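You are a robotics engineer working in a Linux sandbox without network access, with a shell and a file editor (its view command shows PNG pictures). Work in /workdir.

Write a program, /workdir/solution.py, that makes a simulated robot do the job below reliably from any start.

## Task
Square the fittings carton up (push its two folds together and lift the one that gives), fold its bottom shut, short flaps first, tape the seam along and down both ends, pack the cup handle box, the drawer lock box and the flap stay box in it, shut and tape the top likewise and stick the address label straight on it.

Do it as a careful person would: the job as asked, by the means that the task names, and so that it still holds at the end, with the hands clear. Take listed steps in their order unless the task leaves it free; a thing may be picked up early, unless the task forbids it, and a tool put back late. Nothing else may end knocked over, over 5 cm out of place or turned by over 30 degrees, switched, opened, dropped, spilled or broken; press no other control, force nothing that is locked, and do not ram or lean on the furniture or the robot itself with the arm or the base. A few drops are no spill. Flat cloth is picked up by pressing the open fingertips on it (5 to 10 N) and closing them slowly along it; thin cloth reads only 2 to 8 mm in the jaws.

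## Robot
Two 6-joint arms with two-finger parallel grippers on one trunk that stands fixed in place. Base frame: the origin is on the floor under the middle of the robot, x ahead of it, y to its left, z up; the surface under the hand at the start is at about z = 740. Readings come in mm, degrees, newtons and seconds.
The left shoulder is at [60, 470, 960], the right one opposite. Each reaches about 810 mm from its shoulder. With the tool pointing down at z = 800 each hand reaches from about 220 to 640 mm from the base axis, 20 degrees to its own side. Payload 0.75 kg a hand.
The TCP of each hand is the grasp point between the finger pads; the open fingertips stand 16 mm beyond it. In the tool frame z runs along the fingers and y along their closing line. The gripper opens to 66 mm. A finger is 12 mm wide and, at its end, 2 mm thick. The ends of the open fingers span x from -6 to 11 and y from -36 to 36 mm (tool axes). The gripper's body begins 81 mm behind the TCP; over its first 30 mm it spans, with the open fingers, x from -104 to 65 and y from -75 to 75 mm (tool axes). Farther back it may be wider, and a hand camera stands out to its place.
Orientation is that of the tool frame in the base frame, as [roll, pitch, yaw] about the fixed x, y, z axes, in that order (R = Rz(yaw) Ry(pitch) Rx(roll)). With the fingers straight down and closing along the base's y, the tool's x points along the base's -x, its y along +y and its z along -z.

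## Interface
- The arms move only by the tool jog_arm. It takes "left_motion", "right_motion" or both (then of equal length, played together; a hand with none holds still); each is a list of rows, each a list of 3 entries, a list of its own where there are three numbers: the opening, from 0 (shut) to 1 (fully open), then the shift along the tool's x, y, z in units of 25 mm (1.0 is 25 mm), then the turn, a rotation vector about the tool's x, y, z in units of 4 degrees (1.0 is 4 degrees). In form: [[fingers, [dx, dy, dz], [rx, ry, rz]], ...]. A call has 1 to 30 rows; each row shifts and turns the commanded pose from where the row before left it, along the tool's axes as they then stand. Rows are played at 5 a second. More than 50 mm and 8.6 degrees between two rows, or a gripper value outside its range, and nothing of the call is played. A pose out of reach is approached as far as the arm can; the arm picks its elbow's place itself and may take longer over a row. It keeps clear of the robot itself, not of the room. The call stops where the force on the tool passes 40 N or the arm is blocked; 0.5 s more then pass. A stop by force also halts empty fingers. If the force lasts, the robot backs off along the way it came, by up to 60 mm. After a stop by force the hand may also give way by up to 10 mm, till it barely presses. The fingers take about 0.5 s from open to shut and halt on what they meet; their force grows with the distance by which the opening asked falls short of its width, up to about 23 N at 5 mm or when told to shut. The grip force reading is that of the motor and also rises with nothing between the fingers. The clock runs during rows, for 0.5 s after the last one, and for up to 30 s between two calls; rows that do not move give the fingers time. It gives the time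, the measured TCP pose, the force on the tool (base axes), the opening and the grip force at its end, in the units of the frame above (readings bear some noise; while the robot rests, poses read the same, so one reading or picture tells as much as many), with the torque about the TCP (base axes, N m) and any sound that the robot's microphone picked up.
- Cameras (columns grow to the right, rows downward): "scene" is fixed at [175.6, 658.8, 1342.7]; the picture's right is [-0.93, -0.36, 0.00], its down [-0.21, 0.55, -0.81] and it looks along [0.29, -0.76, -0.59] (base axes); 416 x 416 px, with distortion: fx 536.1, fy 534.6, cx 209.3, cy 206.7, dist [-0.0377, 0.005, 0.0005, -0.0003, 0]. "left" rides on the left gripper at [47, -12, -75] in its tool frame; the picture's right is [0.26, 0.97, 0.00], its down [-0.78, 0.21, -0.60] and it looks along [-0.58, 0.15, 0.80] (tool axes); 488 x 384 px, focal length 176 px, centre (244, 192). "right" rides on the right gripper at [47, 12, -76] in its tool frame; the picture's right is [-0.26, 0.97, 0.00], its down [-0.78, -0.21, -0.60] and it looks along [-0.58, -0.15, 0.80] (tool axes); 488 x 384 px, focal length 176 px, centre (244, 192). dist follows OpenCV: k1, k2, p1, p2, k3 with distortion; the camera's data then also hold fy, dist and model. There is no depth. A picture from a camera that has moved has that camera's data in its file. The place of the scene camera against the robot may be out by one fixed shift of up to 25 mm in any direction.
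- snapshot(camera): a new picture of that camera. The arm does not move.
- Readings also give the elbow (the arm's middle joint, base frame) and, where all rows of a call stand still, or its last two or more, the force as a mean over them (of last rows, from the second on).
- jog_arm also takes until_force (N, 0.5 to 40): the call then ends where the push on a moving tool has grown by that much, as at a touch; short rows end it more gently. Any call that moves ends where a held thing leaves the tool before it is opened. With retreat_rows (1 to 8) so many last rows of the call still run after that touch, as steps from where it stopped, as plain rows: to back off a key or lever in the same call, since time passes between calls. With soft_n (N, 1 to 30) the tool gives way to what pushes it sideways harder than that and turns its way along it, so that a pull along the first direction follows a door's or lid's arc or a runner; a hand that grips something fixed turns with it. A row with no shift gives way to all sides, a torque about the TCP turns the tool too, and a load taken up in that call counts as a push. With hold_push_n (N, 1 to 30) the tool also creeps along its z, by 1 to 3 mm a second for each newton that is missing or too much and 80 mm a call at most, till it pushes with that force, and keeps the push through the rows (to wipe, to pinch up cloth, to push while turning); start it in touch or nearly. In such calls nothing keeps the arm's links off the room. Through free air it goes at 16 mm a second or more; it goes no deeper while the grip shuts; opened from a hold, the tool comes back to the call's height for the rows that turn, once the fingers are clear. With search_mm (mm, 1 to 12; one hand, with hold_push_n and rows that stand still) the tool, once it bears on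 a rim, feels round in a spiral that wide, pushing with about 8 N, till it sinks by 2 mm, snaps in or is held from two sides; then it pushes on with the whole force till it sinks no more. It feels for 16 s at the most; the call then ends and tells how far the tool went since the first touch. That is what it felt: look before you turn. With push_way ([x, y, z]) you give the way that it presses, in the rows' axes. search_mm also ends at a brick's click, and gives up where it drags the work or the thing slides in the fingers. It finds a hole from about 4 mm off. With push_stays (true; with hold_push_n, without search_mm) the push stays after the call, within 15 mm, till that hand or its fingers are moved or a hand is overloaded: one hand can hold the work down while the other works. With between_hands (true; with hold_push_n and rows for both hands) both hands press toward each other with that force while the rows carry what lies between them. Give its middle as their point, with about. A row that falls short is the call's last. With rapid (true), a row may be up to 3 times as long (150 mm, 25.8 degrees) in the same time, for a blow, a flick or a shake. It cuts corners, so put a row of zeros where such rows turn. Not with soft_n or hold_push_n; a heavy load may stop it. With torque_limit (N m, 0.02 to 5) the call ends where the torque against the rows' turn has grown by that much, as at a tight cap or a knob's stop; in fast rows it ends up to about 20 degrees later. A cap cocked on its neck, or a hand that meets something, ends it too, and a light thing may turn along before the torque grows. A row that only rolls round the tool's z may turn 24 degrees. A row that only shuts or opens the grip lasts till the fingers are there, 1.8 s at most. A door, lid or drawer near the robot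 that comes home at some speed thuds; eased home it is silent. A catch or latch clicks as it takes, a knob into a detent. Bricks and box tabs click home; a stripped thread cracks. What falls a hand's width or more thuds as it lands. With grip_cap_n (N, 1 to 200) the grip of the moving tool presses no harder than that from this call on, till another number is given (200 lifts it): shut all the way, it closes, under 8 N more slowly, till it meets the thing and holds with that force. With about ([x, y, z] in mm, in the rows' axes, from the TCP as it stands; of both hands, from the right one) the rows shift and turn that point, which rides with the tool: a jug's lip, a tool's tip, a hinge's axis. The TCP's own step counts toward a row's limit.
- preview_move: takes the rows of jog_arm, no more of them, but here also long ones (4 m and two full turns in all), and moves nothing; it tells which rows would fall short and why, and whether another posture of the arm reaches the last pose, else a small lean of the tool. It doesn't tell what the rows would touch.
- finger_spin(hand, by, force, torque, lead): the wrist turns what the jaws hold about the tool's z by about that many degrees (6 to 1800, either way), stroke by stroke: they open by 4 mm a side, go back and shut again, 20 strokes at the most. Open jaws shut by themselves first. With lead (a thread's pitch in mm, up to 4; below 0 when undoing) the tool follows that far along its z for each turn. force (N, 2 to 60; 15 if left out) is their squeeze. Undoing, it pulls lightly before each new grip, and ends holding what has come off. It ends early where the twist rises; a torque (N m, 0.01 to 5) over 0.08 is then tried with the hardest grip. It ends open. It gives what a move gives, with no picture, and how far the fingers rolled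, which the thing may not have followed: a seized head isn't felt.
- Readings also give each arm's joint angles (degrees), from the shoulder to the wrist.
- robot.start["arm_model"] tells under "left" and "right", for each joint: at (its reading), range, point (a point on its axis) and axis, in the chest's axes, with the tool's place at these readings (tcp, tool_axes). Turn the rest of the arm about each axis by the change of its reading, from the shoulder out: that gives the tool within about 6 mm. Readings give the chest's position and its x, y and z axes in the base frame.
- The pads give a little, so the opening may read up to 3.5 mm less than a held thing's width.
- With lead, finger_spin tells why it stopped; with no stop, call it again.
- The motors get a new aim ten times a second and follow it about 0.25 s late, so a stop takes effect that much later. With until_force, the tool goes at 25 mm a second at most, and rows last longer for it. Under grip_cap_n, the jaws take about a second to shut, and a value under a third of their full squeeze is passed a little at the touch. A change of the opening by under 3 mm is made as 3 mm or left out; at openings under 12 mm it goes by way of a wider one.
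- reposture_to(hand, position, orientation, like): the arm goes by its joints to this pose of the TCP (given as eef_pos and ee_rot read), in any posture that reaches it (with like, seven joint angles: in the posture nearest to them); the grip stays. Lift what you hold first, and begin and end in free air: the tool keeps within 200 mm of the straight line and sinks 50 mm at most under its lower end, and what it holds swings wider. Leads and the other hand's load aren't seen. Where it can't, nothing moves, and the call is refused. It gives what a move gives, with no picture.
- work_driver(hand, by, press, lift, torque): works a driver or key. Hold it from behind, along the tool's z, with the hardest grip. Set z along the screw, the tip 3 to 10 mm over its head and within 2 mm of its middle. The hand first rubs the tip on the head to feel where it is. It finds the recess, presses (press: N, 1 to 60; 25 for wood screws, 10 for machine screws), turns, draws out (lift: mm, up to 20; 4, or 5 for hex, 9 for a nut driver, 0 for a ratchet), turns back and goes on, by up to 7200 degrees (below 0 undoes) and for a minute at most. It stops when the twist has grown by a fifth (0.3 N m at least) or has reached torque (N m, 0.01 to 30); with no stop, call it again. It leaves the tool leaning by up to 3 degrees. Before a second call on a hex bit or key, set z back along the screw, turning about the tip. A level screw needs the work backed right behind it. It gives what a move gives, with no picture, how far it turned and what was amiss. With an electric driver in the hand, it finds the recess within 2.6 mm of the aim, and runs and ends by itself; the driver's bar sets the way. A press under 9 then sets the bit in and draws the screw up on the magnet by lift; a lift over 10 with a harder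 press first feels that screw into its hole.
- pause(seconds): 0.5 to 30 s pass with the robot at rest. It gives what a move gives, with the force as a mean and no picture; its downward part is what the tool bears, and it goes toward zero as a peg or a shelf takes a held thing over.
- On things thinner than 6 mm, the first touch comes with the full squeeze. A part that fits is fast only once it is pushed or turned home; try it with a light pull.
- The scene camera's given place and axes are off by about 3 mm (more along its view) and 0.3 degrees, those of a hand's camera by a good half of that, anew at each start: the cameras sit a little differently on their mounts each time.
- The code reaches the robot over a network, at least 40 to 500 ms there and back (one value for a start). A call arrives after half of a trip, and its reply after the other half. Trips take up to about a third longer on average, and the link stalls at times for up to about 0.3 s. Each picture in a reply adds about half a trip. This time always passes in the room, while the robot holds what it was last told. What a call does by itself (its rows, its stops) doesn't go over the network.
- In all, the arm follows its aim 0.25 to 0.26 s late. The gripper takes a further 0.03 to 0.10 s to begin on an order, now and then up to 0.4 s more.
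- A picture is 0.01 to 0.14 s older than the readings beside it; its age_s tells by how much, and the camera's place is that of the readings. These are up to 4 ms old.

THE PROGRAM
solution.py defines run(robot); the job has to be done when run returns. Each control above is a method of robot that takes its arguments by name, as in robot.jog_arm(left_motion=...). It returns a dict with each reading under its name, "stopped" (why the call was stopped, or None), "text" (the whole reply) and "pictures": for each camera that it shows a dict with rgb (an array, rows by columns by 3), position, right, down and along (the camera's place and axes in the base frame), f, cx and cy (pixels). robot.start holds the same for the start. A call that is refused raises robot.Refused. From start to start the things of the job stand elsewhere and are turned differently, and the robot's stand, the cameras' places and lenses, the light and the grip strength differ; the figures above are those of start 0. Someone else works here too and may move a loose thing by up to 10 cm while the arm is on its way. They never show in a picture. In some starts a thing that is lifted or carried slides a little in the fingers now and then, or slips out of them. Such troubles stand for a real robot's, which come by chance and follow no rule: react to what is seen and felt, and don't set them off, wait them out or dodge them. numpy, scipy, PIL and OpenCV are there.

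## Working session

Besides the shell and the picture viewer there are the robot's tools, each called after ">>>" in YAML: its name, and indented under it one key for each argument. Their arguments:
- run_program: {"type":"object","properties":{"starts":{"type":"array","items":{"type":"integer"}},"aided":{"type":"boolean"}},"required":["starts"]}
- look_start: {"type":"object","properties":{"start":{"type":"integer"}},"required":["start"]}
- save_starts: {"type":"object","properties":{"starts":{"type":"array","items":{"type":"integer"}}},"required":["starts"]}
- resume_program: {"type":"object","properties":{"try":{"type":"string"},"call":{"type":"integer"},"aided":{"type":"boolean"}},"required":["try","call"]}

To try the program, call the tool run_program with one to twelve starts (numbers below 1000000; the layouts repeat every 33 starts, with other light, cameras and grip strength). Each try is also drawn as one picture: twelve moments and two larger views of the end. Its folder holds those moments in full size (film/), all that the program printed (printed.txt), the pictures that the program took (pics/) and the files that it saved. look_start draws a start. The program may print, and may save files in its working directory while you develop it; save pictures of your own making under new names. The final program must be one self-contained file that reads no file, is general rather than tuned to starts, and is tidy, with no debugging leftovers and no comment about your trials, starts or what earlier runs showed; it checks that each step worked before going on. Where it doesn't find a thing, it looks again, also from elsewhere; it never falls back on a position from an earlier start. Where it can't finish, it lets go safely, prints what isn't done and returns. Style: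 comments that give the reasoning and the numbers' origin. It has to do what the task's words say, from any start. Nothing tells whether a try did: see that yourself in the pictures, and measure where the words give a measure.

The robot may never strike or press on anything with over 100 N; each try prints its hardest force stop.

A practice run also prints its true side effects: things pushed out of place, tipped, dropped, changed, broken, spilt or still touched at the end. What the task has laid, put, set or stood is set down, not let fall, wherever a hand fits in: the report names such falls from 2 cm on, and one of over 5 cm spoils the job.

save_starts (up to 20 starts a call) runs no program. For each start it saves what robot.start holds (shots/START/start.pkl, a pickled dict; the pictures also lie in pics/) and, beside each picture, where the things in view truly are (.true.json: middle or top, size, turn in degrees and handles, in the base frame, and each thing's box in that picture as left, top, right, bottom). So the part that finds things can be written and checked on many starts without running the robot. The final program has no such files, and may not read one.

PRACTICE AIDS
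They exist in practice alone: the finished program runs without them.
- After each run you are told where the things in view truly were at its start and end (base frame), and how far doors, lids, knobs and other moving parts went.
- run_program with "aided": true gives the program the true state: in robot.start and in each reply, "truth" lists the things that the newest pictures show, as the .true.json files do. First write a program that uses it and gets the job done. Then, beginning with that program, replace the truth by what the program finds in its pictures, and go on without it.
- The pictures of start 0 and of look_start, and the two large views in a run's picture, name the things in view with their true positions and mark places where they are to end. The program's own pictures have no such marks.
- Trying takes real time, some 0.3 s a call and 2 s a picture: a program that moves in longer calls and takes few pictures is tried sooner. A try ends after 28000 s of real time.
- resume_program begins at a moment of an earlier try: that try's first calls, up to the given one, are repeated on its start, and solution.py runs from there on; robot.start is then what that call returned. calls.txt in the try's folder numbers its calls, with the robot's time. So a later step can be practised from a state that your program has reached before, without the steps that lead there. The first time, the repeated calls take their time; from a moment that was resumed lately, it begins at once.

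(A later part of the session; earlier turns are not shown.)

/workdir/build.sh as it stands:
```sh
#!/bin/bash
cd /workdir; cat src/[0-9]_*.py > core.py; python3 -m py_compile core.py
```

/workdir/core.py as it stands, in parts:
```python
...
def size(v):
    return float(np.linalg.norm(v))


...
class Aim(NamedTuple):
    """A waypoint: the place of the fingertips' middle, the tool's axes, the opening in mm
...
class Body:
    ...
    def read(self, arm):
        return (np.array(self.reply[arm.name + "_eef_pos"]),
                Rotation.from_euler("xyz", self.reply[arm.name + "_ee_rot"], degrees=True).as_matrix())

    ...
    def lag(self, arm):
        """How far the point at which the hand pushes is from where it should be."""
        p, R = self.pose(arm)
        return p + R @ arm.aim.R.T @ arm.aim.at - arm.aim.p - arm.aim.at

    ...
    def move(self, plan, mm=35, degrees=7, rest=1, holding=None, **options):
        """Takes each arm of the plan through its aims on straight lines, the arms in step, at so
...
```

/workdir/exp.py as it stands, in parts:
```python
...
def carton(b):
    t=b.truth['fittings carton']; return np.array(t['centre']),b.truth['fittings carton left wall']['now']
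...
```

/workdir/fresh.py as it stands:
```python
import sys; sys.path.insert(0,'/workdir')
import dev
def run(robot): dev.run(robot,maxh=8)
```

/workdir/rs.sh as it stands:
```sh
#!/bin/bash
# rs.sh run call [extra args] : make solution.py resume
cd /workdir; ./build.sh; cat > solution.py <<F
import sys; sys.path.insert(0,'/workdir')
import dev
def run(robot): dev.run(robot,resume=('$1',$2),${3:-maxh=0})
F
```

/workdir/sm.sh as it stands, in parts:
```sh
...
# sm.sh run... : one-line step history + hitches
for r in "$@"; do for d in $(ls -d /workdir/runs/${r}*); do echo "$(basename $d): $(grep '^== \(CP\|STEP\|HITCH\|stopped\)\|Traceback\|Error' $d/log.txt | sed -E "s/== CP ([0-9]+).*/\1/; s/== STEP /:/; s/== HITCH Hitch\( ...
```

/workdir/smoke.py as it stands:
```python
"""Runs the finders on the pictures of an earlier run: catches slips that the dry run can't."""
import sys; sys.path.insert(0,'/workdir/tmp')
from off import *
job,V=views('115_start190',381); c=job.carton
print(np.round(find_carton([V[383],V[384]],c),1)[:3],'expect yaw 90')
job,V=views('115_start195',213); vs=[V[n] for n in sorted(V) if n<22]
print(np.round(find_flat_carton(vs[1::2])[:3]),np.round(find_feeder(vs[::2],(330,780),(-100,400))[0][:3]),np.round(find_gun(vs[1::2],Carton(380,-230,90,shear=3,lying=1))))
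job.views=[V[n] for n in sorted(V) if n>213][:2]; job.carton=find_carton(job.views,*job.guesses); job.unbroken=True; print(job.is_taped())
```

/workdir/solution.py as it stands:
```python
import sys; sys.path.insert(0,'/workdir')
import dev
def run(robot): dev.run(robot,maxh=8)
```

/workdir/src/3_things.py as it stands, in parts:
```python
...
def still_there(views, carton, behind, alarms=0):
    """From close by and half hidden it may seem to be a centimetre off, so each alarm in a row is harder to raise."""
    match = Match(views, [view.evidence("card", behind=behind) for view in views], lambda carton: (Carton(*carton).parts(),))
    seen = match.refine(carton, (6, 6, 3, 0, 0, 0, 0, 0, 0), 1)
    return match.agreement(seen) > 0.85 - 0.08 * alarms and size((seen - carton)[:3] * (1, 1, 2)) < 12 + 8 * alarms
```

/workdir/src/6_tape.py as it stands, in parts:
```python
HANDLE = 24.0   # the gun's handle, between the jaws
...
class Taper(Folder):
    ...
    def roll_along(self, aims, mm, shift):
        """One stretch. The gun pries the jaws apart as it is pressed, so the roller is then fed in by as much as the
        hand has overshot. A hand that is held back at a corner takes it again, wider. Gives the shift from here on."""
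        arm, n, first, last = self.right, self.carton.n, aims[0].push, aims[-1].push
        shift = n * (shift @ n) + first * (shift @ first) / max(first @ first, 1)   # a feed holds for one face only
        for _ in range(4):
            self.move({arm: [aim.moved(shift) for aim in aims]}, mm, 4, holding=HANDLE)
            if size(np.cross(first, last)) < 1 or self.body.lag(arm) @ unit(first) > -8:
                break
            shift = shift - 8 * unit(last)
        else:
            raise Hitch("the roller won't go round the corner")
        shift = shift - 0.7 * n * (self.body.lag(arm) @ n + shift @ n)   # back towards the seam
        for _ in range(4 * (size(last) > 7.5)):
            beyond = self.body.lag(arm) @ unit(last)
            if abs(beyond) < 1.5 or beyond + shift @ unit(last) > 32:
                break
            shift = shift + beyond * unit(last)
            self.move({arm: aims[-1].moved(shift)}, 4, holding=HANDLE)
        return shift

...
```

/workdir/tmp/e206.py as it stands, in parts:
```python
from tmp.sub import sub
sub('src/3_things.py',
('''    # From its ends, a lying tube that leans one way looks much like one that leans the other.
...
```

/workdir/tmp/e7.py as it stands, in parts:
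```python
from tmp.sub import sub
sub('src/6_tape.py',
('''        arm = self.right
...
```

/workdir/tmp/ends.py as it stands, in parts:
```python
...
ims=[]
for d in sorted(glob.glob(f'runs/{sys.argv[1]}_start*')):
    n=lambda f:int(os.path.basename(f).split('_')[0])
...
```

View /workdir/tmp/a.png

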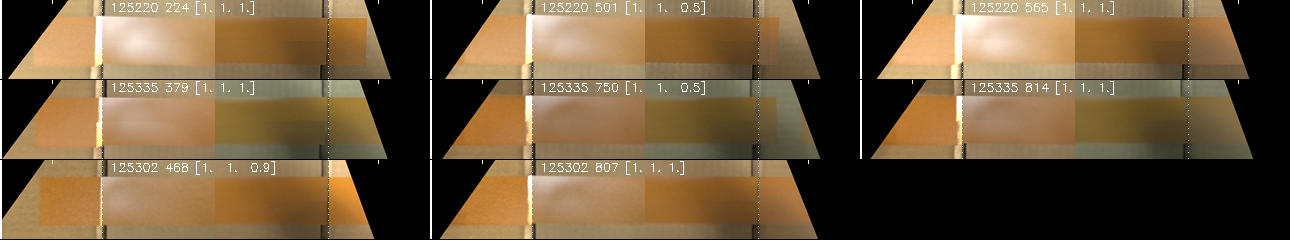

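```bash
cd /workdir; cat > tmp/far.py <<'E'
import sys,glob,re,numpy as np
for r in sys.argv[1:]:
  for d in sorted(glob.glob(f'runs/{r}_start*')):
    L=open(d+'/log.txt').read().split('\n'); 
    for i,l in enumerate(L):
        if 'snap' in l and 'heard' in l:
            rows=[x for x in L[max(0,i-22):i] if x.startswith('#') and ' r [' in x and '|' not in x][-8:]
            out=[]
            for x in rows:
                m=re.search(r'r \[\s*(-?\d+)\s+(-?\d+)\s+(-?\d+)\] e\[\s*(-?\d+)\s+(-?\d+)\s+(-?\d+)\] F\[\s*(-?\d+)\s+(-?\d+)\s+(-?\d+)',x); v=list(map(int,m.groups()))
                u=np.array([np.cos(np.radians(140)),np.sin(np.radians(140))])
                out.append(f"{v[2]}:{-np.dot(v[3:5],u):.0f},{v[5]}")
            ts=next((x for x in L[i:i+40] if 'tape_seen' in x),'')[13:28]
            print(d[5:],i,' '.join(out),ts)
E
python3 tmp/far.py 124 125 | cut -c1-150
```

```text
124_start214 273 1049:1,-6 1049:8,-8 1049:4,-7 1049:4,-7 1049:3,-7 1049:2,-8 1034:1,-6 1017:2,-7 [1. 1. 1.] agre
124_start214 531 751:1,1 751:1,1 928:-3,-5 994:-5,-1 983:-4,-1 983:-4,-2 986:-2,-3 986:-2,-2 
124_start214 533 751:1,1 928:-3,-5 994:-5,-1 983:-4,-1 983:-4,-2 986:-2,-3 986:-2,-2 986:-1,0 
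124_start214 565 976:7,-5 976:4,-3 976:2,-4 961:3,-2 961:2,-3 961:2,-5 961:0,-5 944:0,-4 [1. 1. 1.] agre
124_start215 230 1048:8,-5 1048:4,-6 1048:2,-5 1048:2,-4 1048:1,-5 1033:2,-2 1033:1,-4 1016:0,-5 [1. 1. 1.] agre
124_start215 491 928:-2,-5 995:-3,-2 984:-2,0 984:-4,-4 984:-1,-2 984:-1,-2 984:-2,0 984:-0,0 
124_start215 521 1061:3,0 1061:5,0 975:-2,-3 975:6,-3 975:5,-4 975:5,-4 975:-0,-5 960:1,-4 [1. 1. 1.] agre
124_start215 523 1061:5,0 975:-2,-3 975:6,-3 975:5,-4 975:5,-4 975:-0,-5 960:1,-4 943:1,-4 [1. 1. 1.] agre
124_start216 262 1048:-3,-4 1048:5,-5 1048:3,-3 1048:2,-4 1048:1,-4 1033:3,0 1033:0,-2 1016:1,-2 [1. 1. 1.] agre
124_start216 521 751:1,2 928:-3,-3 994:-4,-1 982:-1,-1 982:-4,-4 984:-0,-2 984:-0,-1 984:0,2 
124_start216 549 975:-2,-1 975:6,-1 975:3,0 975:2,-1 975:1,-1 960:2,-1 960:1,-2 943:1,-1 [1. 1. 1.] agre
124_start236 375 1127:4,-1 1048:-5,-8 1048:6,-8 1048:6,-7 1048:2,-8 1048:1,-9 1033:1,-4 1016:0,-6 [1. 1. 1.] agre
124_start241 230 1050:6,-5 1050:2,-4 1050:1,-4 1035:2,-1 1035:2,-5 1035:1,-6 1018:2,-3 1018:0,-8 [1. 1. 1.] agre
124_start241 500 994:-1,1 982:1,-5 982:-2,-9 987:2,5 987:1,5 987:-2,-2 987:-3,1 987:0,1 
124_start241 530 1058:9,-1 977:1,-2 977:8,-4 977:6,-3 977:2,-5 977:-0,-5 962:1,-5 945:1,-3 [1. 1. 1.] agre
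124_start246 299 1050:-5,-9 1050:7,-9 1050:3,-9 1050:2,-8 1050:1,-9 1035:2,-4 1018:2,-6 1018:0,-7 [1. 1. 1.] agre
124_start246 595 983:-3,-4 987:2,1 987:2,1 987:-3,-2 987:-3,-3 987:-3,-3 987:-3,-3 987:-2,-3 
124_start246 622 1060:5,-1 977:-4,-6 977:8,-8 977:3,-6 977:1,-7 962:3,-3 962:3,-6 962:1,-10 [1. 1. 1.] agre
124_start246 624 977:-4,-6 977:8,-8 977:3,-6 977:1,-7 962:3,-3 962:3,-6 962:1,-10 945:1,-5 [1. 1. 1.] agre
124_start269 904 1128:4,-1 1049:-5,-9 1049:4,-11 1049:2,-9 1049:1,-8 1034:2,-8 1034:0,-9 1017:2,-8 [1. 1. 1.] agre
124_start279 291 1131:7,-1 1131:6,0 1049:0,-8 1049:6,-11 1049:5,-10 1049:1,-11 1034:1,-8 1017:1,-8 [1. 1. 1.] agre
124_start279 638 982:-5,-4 985:3,4 985:3,4 985:-4,-8 985:-4,-6 985:-3,-6 985:-0,-6 997:-0,-8 [1. 1. 1.] agre
124_start279 661 1058:7,0 1058:9,0 976:-3,-8 976:9,-7 976:4,-8 976:4,-8 976:1,-10 961:1,-11 [1. 1. 1.] agre
124_start279 663 1058:9,0 976:-3,-8 976:9,-7 976:4,-8 976:4,-8 976:1,-10 961:1,-11 944:0,-8 [1. 1. 1.] agre
125_start218 261 1049:1,-7 1049:5,-7 1049:2,-7 1049:3,-8 1049:1,-8 1034:2,-5 1034:-0,-6 1017:0,-6 [1. 1. 1.] agre
125_start218 546 982:-4,-1 982:-6,-5 985:3,1 985:3,1 985:-4,-3 985:-2,-3 985:-2,-2 985:-2,-2 
125_start218 575 975:-5,-5 975:4,-6 975:2,-7 975:1,-7 960:2,-5 960:2,-7 943:2,-5 943:1,-6 [1. 1. 1.] agre
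125_start219 261 1129:6,0 1049:-2,-5 1049:9,-7 1049:6,-7 1049:2,-7 1034:1,-4 1034:-0,-5 1017:0,-6 [1. 1. 1.] agre
125_start219 539 993:-2,1 982:-3,-1 982:-4,-2 983:3,0 983:3,1 983:-9,-4 983:-7,-4 983:-0,-3 
125_start219 562 1051:1,0 1053:0,0 1053:3,0 975:-3,-8 975:9,-9 975:6,-7 975:1,-9 960:1,-8 [1. 1. 1.] agre
125_start219 564 1053:0,0 1053:3,0 975:-3,-8 975:9,-9 975:6,-7 975:1,-9 960:1,-8 943:2,-7 [1. 1. 1.] agre
125_start220 216 1128:-1,0 1128:2,0 1050:-8,-4 1050:6,-2 1050:2,0 1050:-0,0 1035:1,-1 1018:1,-2 [1. 1. 1.] agre
125_start220 483 751:1,-1 751:1,-1 928:-3,-6 995:-5,0 984:-4,-1 984:-6,-4 987:-2,-1 987:-2,0 
125_start220 486 928:-3,-6 995:-5,0 984:-4,-1 984:-6,-4 987:-2,-1 987:-2,0 987:-2,-1 987:-2,-1 
125_start220 516 1054:3,0 976:-6,-4 976:12,4 976:4,8 976:27,10 961:30,20 944:33,29 1001:37,34 [1.  1.  0.5] a
125_start220 587 976:-6,-6 976:6,-5 976:2,-6 976:2,-8 976:0,-8 961:2,-6 961:0,-7 944:1,-6 [1. 1. 1.] agre
125_start221 302 1136:5,-1 1051:-5,-8 1051:11,-8 1051:4,-7 1051:2,-8 1036:3,-5 1036:-0,-7 1019:2,-6 [1. 1. 1.] agre
125_start221 560 982:1,2 983:-0,3 983:1,3 983:-9,-6 983:-5,-6 983:1,-6 995:-3,-7 995:-0,-7 
125_start221 583 1052:3,-1 1054:2,-1 1054:4,-1 975:-7,-9 975:13,-11 975:3,-10 975:0,-9 960:2,-8 
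125_start221 585 1054:2,-1 1054:4,-1 975:-7,-9 975:13,-11 975:3,-10 975:0,-9 960:2,-8 943:2,-8 
125_start221 625 994:-2,1 982:-2,-1 982:-2,-3 982:-1,3 982:0,3 982:-14,-5 982:-0,-5 994:-1,-6 
125_start221 650 1058:4,-1 1060:-2,-1 1060:-8,-7 974:-4,-5 974:10,-6 974:2,-7 974:0,-7 959:1,-5 [1. 1. 1.] agre
125_start221 652 1060:-2,-1 1060:-8,-7 974:-4,-5 974:10,-6 974:2,-7 974:0,-7 959:1,-5 942:2,-5 [1. 1. 1.] agre
125_start222 226 1048:-0,-9 1048:11,-11 1048:8,-9 1048:2,-10 1048:0,-11 1033:2,-9 1033:1,-9 1016:2,-10 [1. 1. 1.] agre
125_start222 537 993:-1,-1 981:1,-2 981:-3,-4 985:-2,-4 985:-2,-3 985:-10,1 985:-8,1 985:-1,1 
125_start222 564 1060:-2,-1 1060:0,-2 975:-6,-3 975:10,-3 975:6,-4 975:1,-3 960:3,-1 960:0,-4 [1. 1. 1.] agre
125_start222 567 975:-6,-3 975:10,-3 975:6,-4 975:1,-3 960:3,-1 960:0,-4 943:2,-2 943:0,-4 [1. 1. 1.] agre
125_start224 272 1049:-5,-6 1049:2,-6 1049:2,-6 1049:2,-6 1049:1,-6 1034:2,-6 1034:0,-6 1017:1,-5 [1. 1. 1.] agre
125_start224 566 982:-2,-4 985:0,-3 985:1,-1 985:-3,0 985:-4,0 985:-3,0 985:-2,1 985:1,1 
125_start224 594 975:5,-4 975:3,-5 975:2,-4 975:2,-5 975:1,-5 960:2,-2 960:1,-5 943:2,-3 [1. 1. 1.] agre
125_start224 596 975:3,-5 975:2,-4 975:2,-5 975:1,-5 960:2,-2 960:1,-5 943:2,-3 943:0,-5 [1. 1. 1.] agre
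125_start302 457 1125:4,-1 1127:4,-1 1127:5,-2 1047:-7,-7 1047:1,-8 1032:2,-4 1032:0,-5 1015:0,-8 [1.  1.  0.9] a
125_start302 789 995:-3,0 984:-2,1 984:-4,-2 981:4,3 981:4,3 981:-5,-5 981:-5,-5 981:-1,-5 
125_start302 818 974:-2,-5 974:7,-7 974:4,-6 974:1,-6 959:2,-3 959:3,-6 959:1,-9 942:0,-5 [1. 1. 1.] agre
125_start335 369 1049:3,-7 1049:2,-7 1049:2,-7 1049:2,-7 1034:2,-5 1034:0,-5 1017:2,-6 1017:1,-8 [1. 1. 1.] agre
125_start335 727 751:3,0 751:3,-1 927:-1,-7 995:-5,-2 984:-1,-1 984:-3,-4 985:-2,-3 985:-2,-3 
125_start335 732 984:-1,-1 984:-3,-4 985:-2,-3 985:-2,-3 985:-2,2 985:-3,1 985:-1,1 985:-1,1 
125_start335 759 1053:-5,-4 975:-3,-2 975:12,4 975:2,5 975:1,6 960:-1,18 943:-4,30 943:-0,30 [1.  1.  0.5] a
125_start335 801 994:-0,3 983:-0,2 983:-2,1 982:3,2 982:2,2 982:-3,-4 982:-2,-5 982:-2,-5 
125_start335 830 1052:6,-1 974:-1,-7 974:8,-8 974:3,-9 974:3,-9 974:1,-10 959:1,-9 959:1,-10 [1. 1. 1.] agre
125_start335 832 974:-1,-7 974:8,-8 974:3,-9 974:3,-9 974:1,-10 959:1,-9 959:1,-10 942:-0,-9 [1. 1. 1.] agre
```

```bash
cd /workdir; cat > tmp/e207.py <<'E'
from tmp.sub import sub
sub('src/6_tape.py',
('''        arm, n, first, last = self.right, self.carton.n, aims[0].push, aims[-1].push
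''','''        arm, u, n, first, last = self.right, self.carton.u, self.carton.n, aims[0].push, aims[-1].push
'''),
('''        for _ in range(4 * (size(last) > 7.5)):
''','''        if last @ u < -7.5 and self.body.lag(arm)[2] > 2.5:   # held up by the far edge: off it, and lower through the air
            self.move({arm: [Aim(aims[-1].p + shift + 12 * u - down * Z, aims[-1].R) for down in (0, 15)]}, 6, holding=HANDLE)
            return n * (shift @ n)
        for _ in range(4 * (size(last) > 7.5)):
'''))
sub('src/3_things.py',('> 0.85 - 0.08 * alarms','> 0.8 - 0.08 * alarms'))
E
python3 -m tmp.e207; ./build.sh; python3 smoke.py; python3 dry2.py 30 2>&1 | tail -2; grep -n "CP\|STEP" runs/125_start220/log.txt | tail -12 | tr '\n' ' ';  grep -n "CP\|STEP" runs/125_start335/log.txt | tail -14 | tr '\n' ' '
```

```text
[363.5  -0.8  89.5] expect yaw 90
[ 380. -230.   90.] [531. 140.   0.] [ 313. -598.    9.    0.]
True
30 ok {'t': 1023, 'calls': 378, 'pics': 122, 'rep': 16} cpu 11
   !! prepare: right hits gun  @[ 375. -584.  748.]
429:== CP 416  t700 432:== STEP fold_long_flaps 442:== CP 428  t721 445:== STEP fold_long_flaps 459:== CP 445  t744 462:== STEP tape 525:== CP 501  t861 532:== STEP tape 597:== CP 565  t989 603:== STEP address 645:== CP 608  t1072 646:== STEP None 663:== CP 652  t1342 666:== STEP fold_long_flaps 680:== CP 669  t1370 683:== STEP tape 691:== CP 680  t1386 694:== STEP tape 769:== CP 750  t1534 776:== STEP tape 842:== CP 814  t1674 848:== STEP address 867:== CP 832  t1712 870:== STEP address 912:== CP 873  t1795 913:== STEP None 
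```

```bash
cd /workdir; ./rs.sh 125_start220 445 "maxh=1,stop=('address',),limit=520"
```

```text
(no output)
```

>>> resume_program:
  try: "125_start220"
  call: 445
  aided: true

```text
start 220: the program ran to its end; ended at 874 s after 65 calls; force stops 0; side effects: none; picture: runs/126_start220/film.png
truly, at the start (base frame, mm): fittings carton middle [368.0, -184.0, 742.0], turned -86.0 degrees; cup handle box middle [527.0, 257.0, 761.0], turned 59.0 degrees; fittings carton inside top [323.0, -187.0, 818.0], turned -86.0 degrees; drawer lock box middle [317.0, 35.0, 760.0], turned 43.0 degrees; flap stay box middle [353.0, 280.0, 757.0], turned 11.0 degrees; address label middle [460.0, 52.0, 815.0], turned -91.0 degrees; label feeder middle [486.0, 52.0, 777.0], turned -91.0 degrees; fittings carton left wall middle [365.0, -149.0, 748.0], turned to 2.0 degrees (shut 90.0, open 0.0); fittings carton left bottom flap middle [281.0, -156.0, 748.0], turned to 0.0 degrees (shut 90.0, open 0.0); fittings carton front bottom flap middle [279.0, -191.0, 742.0], turned to 0.0 degrees (shut 90.0, open 0.0); fittings carton left top flap middle [450.0, -142.0, 748.0], turned to 0.0 degrees (shut 90.0, open 0.0); fittings carton back wall middle [380.0, -333.0, 751.0], turned to 178.0 degrees (shut 90.0, open 0.0); fittings carton front top flap middle [457.0, -177.0, 742.0], turned to 0.0 degrees (shut 90.0, open 0.0); fittings carton back bottom flap middle [291.0, -340.0, 751.0], turned to 0.0 degrees (shut 90.0, open 0.0); fittings carton back top flap middle [468.0, -327.0, 751.0], turned to 0.0 degrees (shut 90.0, open 0.0); fittings carton right wall middle [382.0, -369.0, 744.0], turned to 2.0 degrees (shut 90.0, open 0.0)
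truly, at the end (base frame, mm): fittings carton middle [428.0, -70.0, 792.0], turned -41.0 degrees; address label middle [460.0, 52.0, 815.0], turned -91.0 degrees; fittings carton right top flap middle [434.0, -177.0, 838.0], turned to 91.6 degrees (shut 90.0, open 0.0); fittings carton left top flap middle [323.0, -81.0, 838.0], turned to 91.3 degrees (shut 90.0, open 0.0); fittings carton right wall middle [463.0, -202.0, 792.0], turned to 89.8 degrees (shut 90.0, open 0.0); fittings carton back top flap middle [353.0, -158.0, 843.0], turned to 90.2 degrees (shut 90.0, open 0.0); fittings carton left wall middle [293.0, -56.0, 792.0], turned to 89.8 degrees (shut 90.0, open 0.0); fittings carton front top flap middle [403.0, -99.0, 843.0], turned to 90.4 degrees (shut 90.0, open 0.0); fittings carton back wall middle [328.0, -187.0, 792.0], turned to 90.2 degrees (shut 90.0, open 0.0); label feeder middle [486.0, 52.0, 777.0], turned -91.0 degrees; leaflet middle [746.0, -207.0, 873.0], turned -101.0 degrees; red tape gun middle [515.0, -597.0, 769.0], turned 17.0 degrees
truly, parts that move: fittings carton left wall turns from 90 (shut) to 0 (open) degrees: 2 at the start, 2 to 135 on the way, 89.8 at the end; fittings carton left bottom flap turns from 90 (shut) to 0 (open) degrees: 0 at the start, 0 to 160.5 on the way, 89.7 at the end; fittings carton front bottom flap turns from 90 (shut) to 0 (open) degrees: 0 at the start, -3.6 to 90.3 on the way, 90 at the end; fittings carton left top flap turns from 90 (shut) to 0 (open) degrees: 0 at the start, 0 to 161.3 on the way, 91.3 at the end; fittings carton back wall turns from 90 (shut) to 0 (open) degrees: 178 at the start, 45 to 178 on the way, 90.2 at the end; fittings carton front top flap turns from 90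 (shut) to 0 (open) degrees: 0 at the start, 0 to 90.4 on the way, 90.4 at the end; fittings carton back bottom flap turns from 90 (shut) to 0 (open) degrees: 0 at the start, -1.6 to 90.3 on the way, 90 at the end; fittings carton back top flap turns from 90 (shut) to 0 (open) degrees: 0 at the start, -1.3 to 90.4 on the way, 90.2 at the end
```

```bash
cd /workdir; tail -32 runs/126_start220/log.txt | cut -c1-140;  ./rs.sh 125_start335 680 "maxh=1,stop=('address',),limit=760"
```

```text
#485 t817 r [ 346  -80 1052] e[ 3 -5  0] F[-1 -3  4] o22
   heard rip
#486 t819 r [ 303  -45 1052] e[ 3 -5  1] F[ 0 -3  3] o22
#488 t826 r [171  67 975] e[-3  0 -4] F[ 0  0 -3] o22
   heard rip
#489 t828 r [175  63 975] e[ 9 -9  4] F[-4  7 -2] o22
#490 t830 r [166  70 960] e[-1  0  0] F[ 1  0 -3] o22
#491 t831 r [175  62 960] e[ 2 -8 -5] F[-4  8 -5] o22
   heard rip
#492 t832 r [182  60 960] e[-1 -7 -5] F[-6  9 -5] o22
#493 t833 r [184  58 960] e[-3 -5 -4] F[-5  9 -5] o22
   heard rip
#494 t835 r [184  58 943] e[-1 -6 -2] F[-4  4 -3] o22
#495 t836 r [187  57 943] e[-2 -6 -3] F[-5  5 -3] o23
#496 t837 r [189  55 943] e[-3 -5 -5] F[-6  7 -3] o23
   heard snap
#497 t841 r [261  -6 999] e[-3 -3 -2] F[-4  7 -5] o23
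#498 t845 r [ 540 -245 1092] e[ 0 -6  4] F[-4 -2 -5] o22
#499 t847 l [392 -15 936] e[ 0  2 -1] F[ 4 -4 -2] o0
   find_grasp [ 33.9   0.  -15.9] [-0.  -9.2  0. ] agree 0.93  handle [ 525. -265. 1128.] true [533.0, -258.0, 1138.0] 97.0 92
#502 t857 r [ 496 -623  965] e[-1 -2  4] F[-5  1 -6] o22
#503 t862 r [ 459 -634  753] e[ 0 -1  3] F[0 0 0] o22
#504 t864 r [ 459 -634  753] e[-1  0  2] F[-1  1  1] o66
#505 t865 r [ 493 -624  861] e[-1  0  3] F[-1  0 -2] o66
== CP 505  t865
#506 t867 r [ 493 -624 1040] e[-1  1  3] F[ 0  0 -1] o66
#508 t874 l [288 -45 948] e[1 2 0] F[0 2 0] o66 | r [ 457 -214  948] e[-2  0 -7] F[1 1 1] o66
   find_carton [ 374.2 -130.6  139.8   90.    88.    90.    90.     0.     1. ] agree 0.97 in[ 378 -129  748] -41 backB=90 backT=90 backW=90
   tape_seen [1. 1. 1.] agree 0.97 true [431.0, -642.0, 769.0] 17.0 0
   tape_seen [1. 1. 1.] agree 0.97 true [431.0, -642.0, 769.0] 17.0 0
== STEP address
== stopped
```

>>> resume_program:
  try: "125_start335"
  call: 680
  aided: true

```text
start 335: the program ran to its end; ended at 1544 s after 76 calls; force stops 0; side effects: none; picture: runs/127_start335/film.png
truly, at the start (base frame, mm): cup handle box middle [394.0, 197.0, 761.0], turned 21.0 degrees; fittings carton inside top [360.0, -193.0, 818.0], turned -90.0 degrees; drawer lock box middle [341.0, -8.0, 760.0], turned 105.0 degrees; flap stay box middle [228.0, 40.0, 757.0], turned -82.0 degrees; address label middle [450.0, 22.0, 815.0], turned -95.0 degrees; fittings carton back bottom flap middle [315.0, -342.0, 751.0], turned to 0.0 degrees (shut 90.0, open 0.0); fittings carton back wall middle [404.0, -343.0, 751.0], turned to 178.0 degrees (shut 90.0, open 0.0); fittings carton right bottom flap middle [319.0, -377.0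, 744.0], turned to -0.0 degrees (shut 90.0, open 0.0); fittings carton right wall middle [404.0, -378.0, 744.0], turned to 2.0 degrees (shut 90.0, open 0.0); fittings carton front bottom flap middle [316.0, -192.0, 742.0], turned to 0.0 degrees (shut 90.0, open 0.0); fittings carton left bottom flap middle [320.0, -157.0, 748.0], turned to 0.0 degrees (shut 90.0, open 0.0); fittings carton back top flap middle [493.0, -343.0, 751.0], turned to 0.0 degrees (shut 90.0, open 0.0); fittings carton left wall middle [405.0, -158.0, 748.0], turned to 2.0 degrees (shut 90.0, open 0.0); fittings carton right top flap middle [489.0, -378.0, 744.0], turned to -0.0 degrees (shut 90.0, open 0.0); fittings carton front top flap middle [494.0, -193.0, 742.0], turned to 0.0 degrees (shut 90.0, open 0.0); fittings carton left top flap middle [490.0, -158.0, 748.0], turned to 0.0 degrees (shut 90.0, open 0.0)
truly, at the end (base frame, mm): fittings carton middle [431.0, -79.0, 792.0], turned -39.0 degrees; address label middle [450.0, 22.0, 815.0], turned -95.0 degrees; fittings carton right top flap middle [440.0, -186.0, 838.0], turned to 91.6 degrees (shut 90.0, open 0.0); fittings carton left top flap middle [327.0, -92.0, 838.0], turned to 91.9 degrees (shut 90.0, open 0.0); fittings carton right wall middle [470.0, -210.0, 792.0], turned to 88.9 degrees (shut 90.0, open 0.0); fittings carton back top flap middle [360.0, -170.0, 843.0], turned to 90.2 degrees (shut 90.0, open 0.0); fittings carton left wall middle [297.0, -68.0, 792.0], turned to 88.9 degrees (shut 90.0, open 0.0); fittings carton front top flap middle [407.0, -109.0, 843.0], turned to 90.4 degrees (shut 90.0, open 0.0); fittings carton back wall middle [336.0, -199.0, 792.0], turned to 91.1 degrees (shut 90.0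, open 0.0); leaflet middle [691.0, -204.0, 873.0], turned -90.0 degrees; label feeder middle [476.0, 20.0, 777.0], turned -95.0 degrees; red tape gun middle [509.0, -593.0, 769.0], turned 17.0 degrees
truly, parts that move: fittings carton back bottom flap turns from 90 (shut) to 0 (open) degrees: 0 at the start, -1.5 to 90.4 on the way, 90 at the end; fittings carton back wall turns from 90 (shut) to 0 (open) degrees: 178 at the start, 45 to 178 on the way, 91.1 at the end; fittings carton right bottom flap turns from 90 (shut) to 0 (open) degrees: -0 at the start, -0 to 163.9 on the way, 89.7 at the end; fittings carton right wall turns from 90 (shut) to 0 (open) degrees: 2 at the start, 2 to 135 on the way, 88.9 at the end; fittings carton front bottom flap turns from 90 (shut) to 0 (open) degrees: 0 at the start, -3.7 to 90.5 on the way, 90 at the end; fittings carton left bottom flap turns from 90 (shut) to 0 (open) degrees: 0 at the start, 0 to 163.3 on the way, 89.7 at the end; fittings carton back top flap turns from 90 (shut) to 0 (open) degrees: 0 at the start, -1.3 to 90.4 on the way, 90.2 at the end; fittings carton left wall turns from 90 (shut) to 0 (open) degrees: 2 at the start, 2 to 135 on the way, 88.9 at the end
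```

```bash
cd /workdir; tail -32 runs/127_start335/log.txt | cut -c1-140
```

```text
#731 t1484 r [ 350  -88 1052] e[-2 -3  0] F[ 0 -3  5] o22
   heard rip
#732 t1486 r [ 307  -52 1052] e[-8  0 -7] F[ 0  1 -2] o22
#734 t1494 r [175  60 975] e[-7  0 -4] F[ 0  0 -3] o22
   heard rip
#735 t1495 r [180  56 975] e[ 1 -9 -6] F[-4  8 -5] o22
#736 t1496 r [185  52 975] e[-2 -8 -5] F[-4  8 -5] o22
#737 t1498 r [188  50 975] e[-3 -7 -5] F[-5  8 -5] o22
#738 t1499 r [190  48 975] e[-4 -6 -6] F[-5  8 -3] o22
   heard rip
#739 t1500 r [190  48 960] e[-4 -7 -4] F[-4  3 -2] o22
#740 t1501 r [192  48 960] e[-5 -7 -4] F[-5  2 -3] o23
   heard rip
#741 t1503 r [192  48 943] e[-3 -6 -4] F[-5  3 -2] o23
#742 t1504 r [193  47 943] e[-3 -5 -6] F[-5  5 -4] o23
   heard snap
#743 t1508 r [265 -14 998] e[-4 -5 -3] F[-4  7 -4] o23
#744 t1513 r [ 546 -249 1091] e[0 0 2] F[-4  0 -6] o22
#745 t1515 l [393 -24 936] e[0 0 1] F[ 2 -3 -1] o0
   find_grasp [ 33.9   0.  -16.3] [ 0.  -9.5  0. ] agree 0.93  handle [ 531. -265. 1125.] true [540.0, -262.0, 1133.0] 68.0 94
#748 t1525 r [ 485 -626  965] e[1 1 1] F[-5  1 -5] o22
#749 t1530 r [ 449 -636  753] e[-3  2 -1] F[ 0  0 -1] o22
#750 t1532 r [ 449 -636  753] e[-3  2 -1] F[0 0 1] o66
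#751 t1534 r [ 482 -627  861] e[-1  1  3] F[ 0  0 -2] o66
== CP 751  t1534
#752 t1537 r [ 482 -627 1040] e[0 3 0] F[ 0  0 -2] o66
#754 t1543 l [290 -54 948] e[-2  2  0] F[-1  4  1] o66 | r [ 459 -224  948] e[-1 -1 -8] F[ 1 -1  1] o66
   find_carton [ 376.2 -140.9  139.9   90.    88.    90.    90.     0.     1. ] agree 0.98 in[ 382 -138  748] -39 backB=90 backT=90 backW=91
   tape_seen [1. 1. 1.] agree 0.98 true [425.0, -637.0, 769.0] 17.0 0
   tape_seen [1. 1. 1.] agree 0.98 true [425.0, -637.0, 769.0] 17.0 0
== STEP address
== stopped
```

```bash
cd /workdir; ./build.sh; cp core.py tmp/cand_B.py; cp fresh.py solution.py; cat > tmp/res.py <<'E'
"""res.py RUN: outcome of each dev try"""
import sys,glob,re
for d in sorted(glob.glob(f'runs/{sys.argv[1]}_start*')):
    t=open(d+'/log.txt').read()
    ts=[re.sub(r'\s+',' ',x) for x in re.findall(r'tape_seen \[(.*?)\]',t)]
    print(d[5:], 'DONE' if '== STEP None' in t and '== stopped' not in t and 'Traceback' not in t else 'NOT DONE', 'steps',t.count('== STEP'),'tapes',t.count('== STEP tape'),[x for x in ts if x!='1. 1. 1.'],re.findall(r'label_skew (\S+ agree \S+|FAILED)',t),'holder' if 0 else '')
E
python3 tmp/res.py 125
```

```text
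125_start218 DONE steps 26 tapes 3 [] ['0.7 agree 0.83', '0.9 agree 0.97'] 
125_start219 DONE steps 26 tapes 2 [] ['-0.5 agree 0.89', '-0.5 agree 0.95'] 
125_start220 DONE steps 27 tapes 3 ['1. 1. 0.5', '1. 1. 0.6'] ['0.5 agree 0.85', '0.5 agree 0.93'] 
125_start221 DONE steps 27 tapes 3 [] ['0.2 agree 0.88', '2.0 agree 0.94'] 
125_start222 DONE steps 27 tapes 2 [] ['-2.0 agree 0.94', '1.5 agree 0.93'] 
125_start224 DONE steps 27 tapes 3 [] ['-0.2 agree 0.86', '1.3 agree 0.91'] 
125_start302 DONE steps 38 tapes 3 ['1. 1. 0.9', '1. 1. 0.9'] ['0.2 agree 0.96', '0.6 agree 0.97'] 
125_start335 DONE steps 39 tapes 4 ['1. 1. 0.5', '1. 1. 0.5'] ['-0.5 agree 0.96', '0.1 agree 0.95'] 
```

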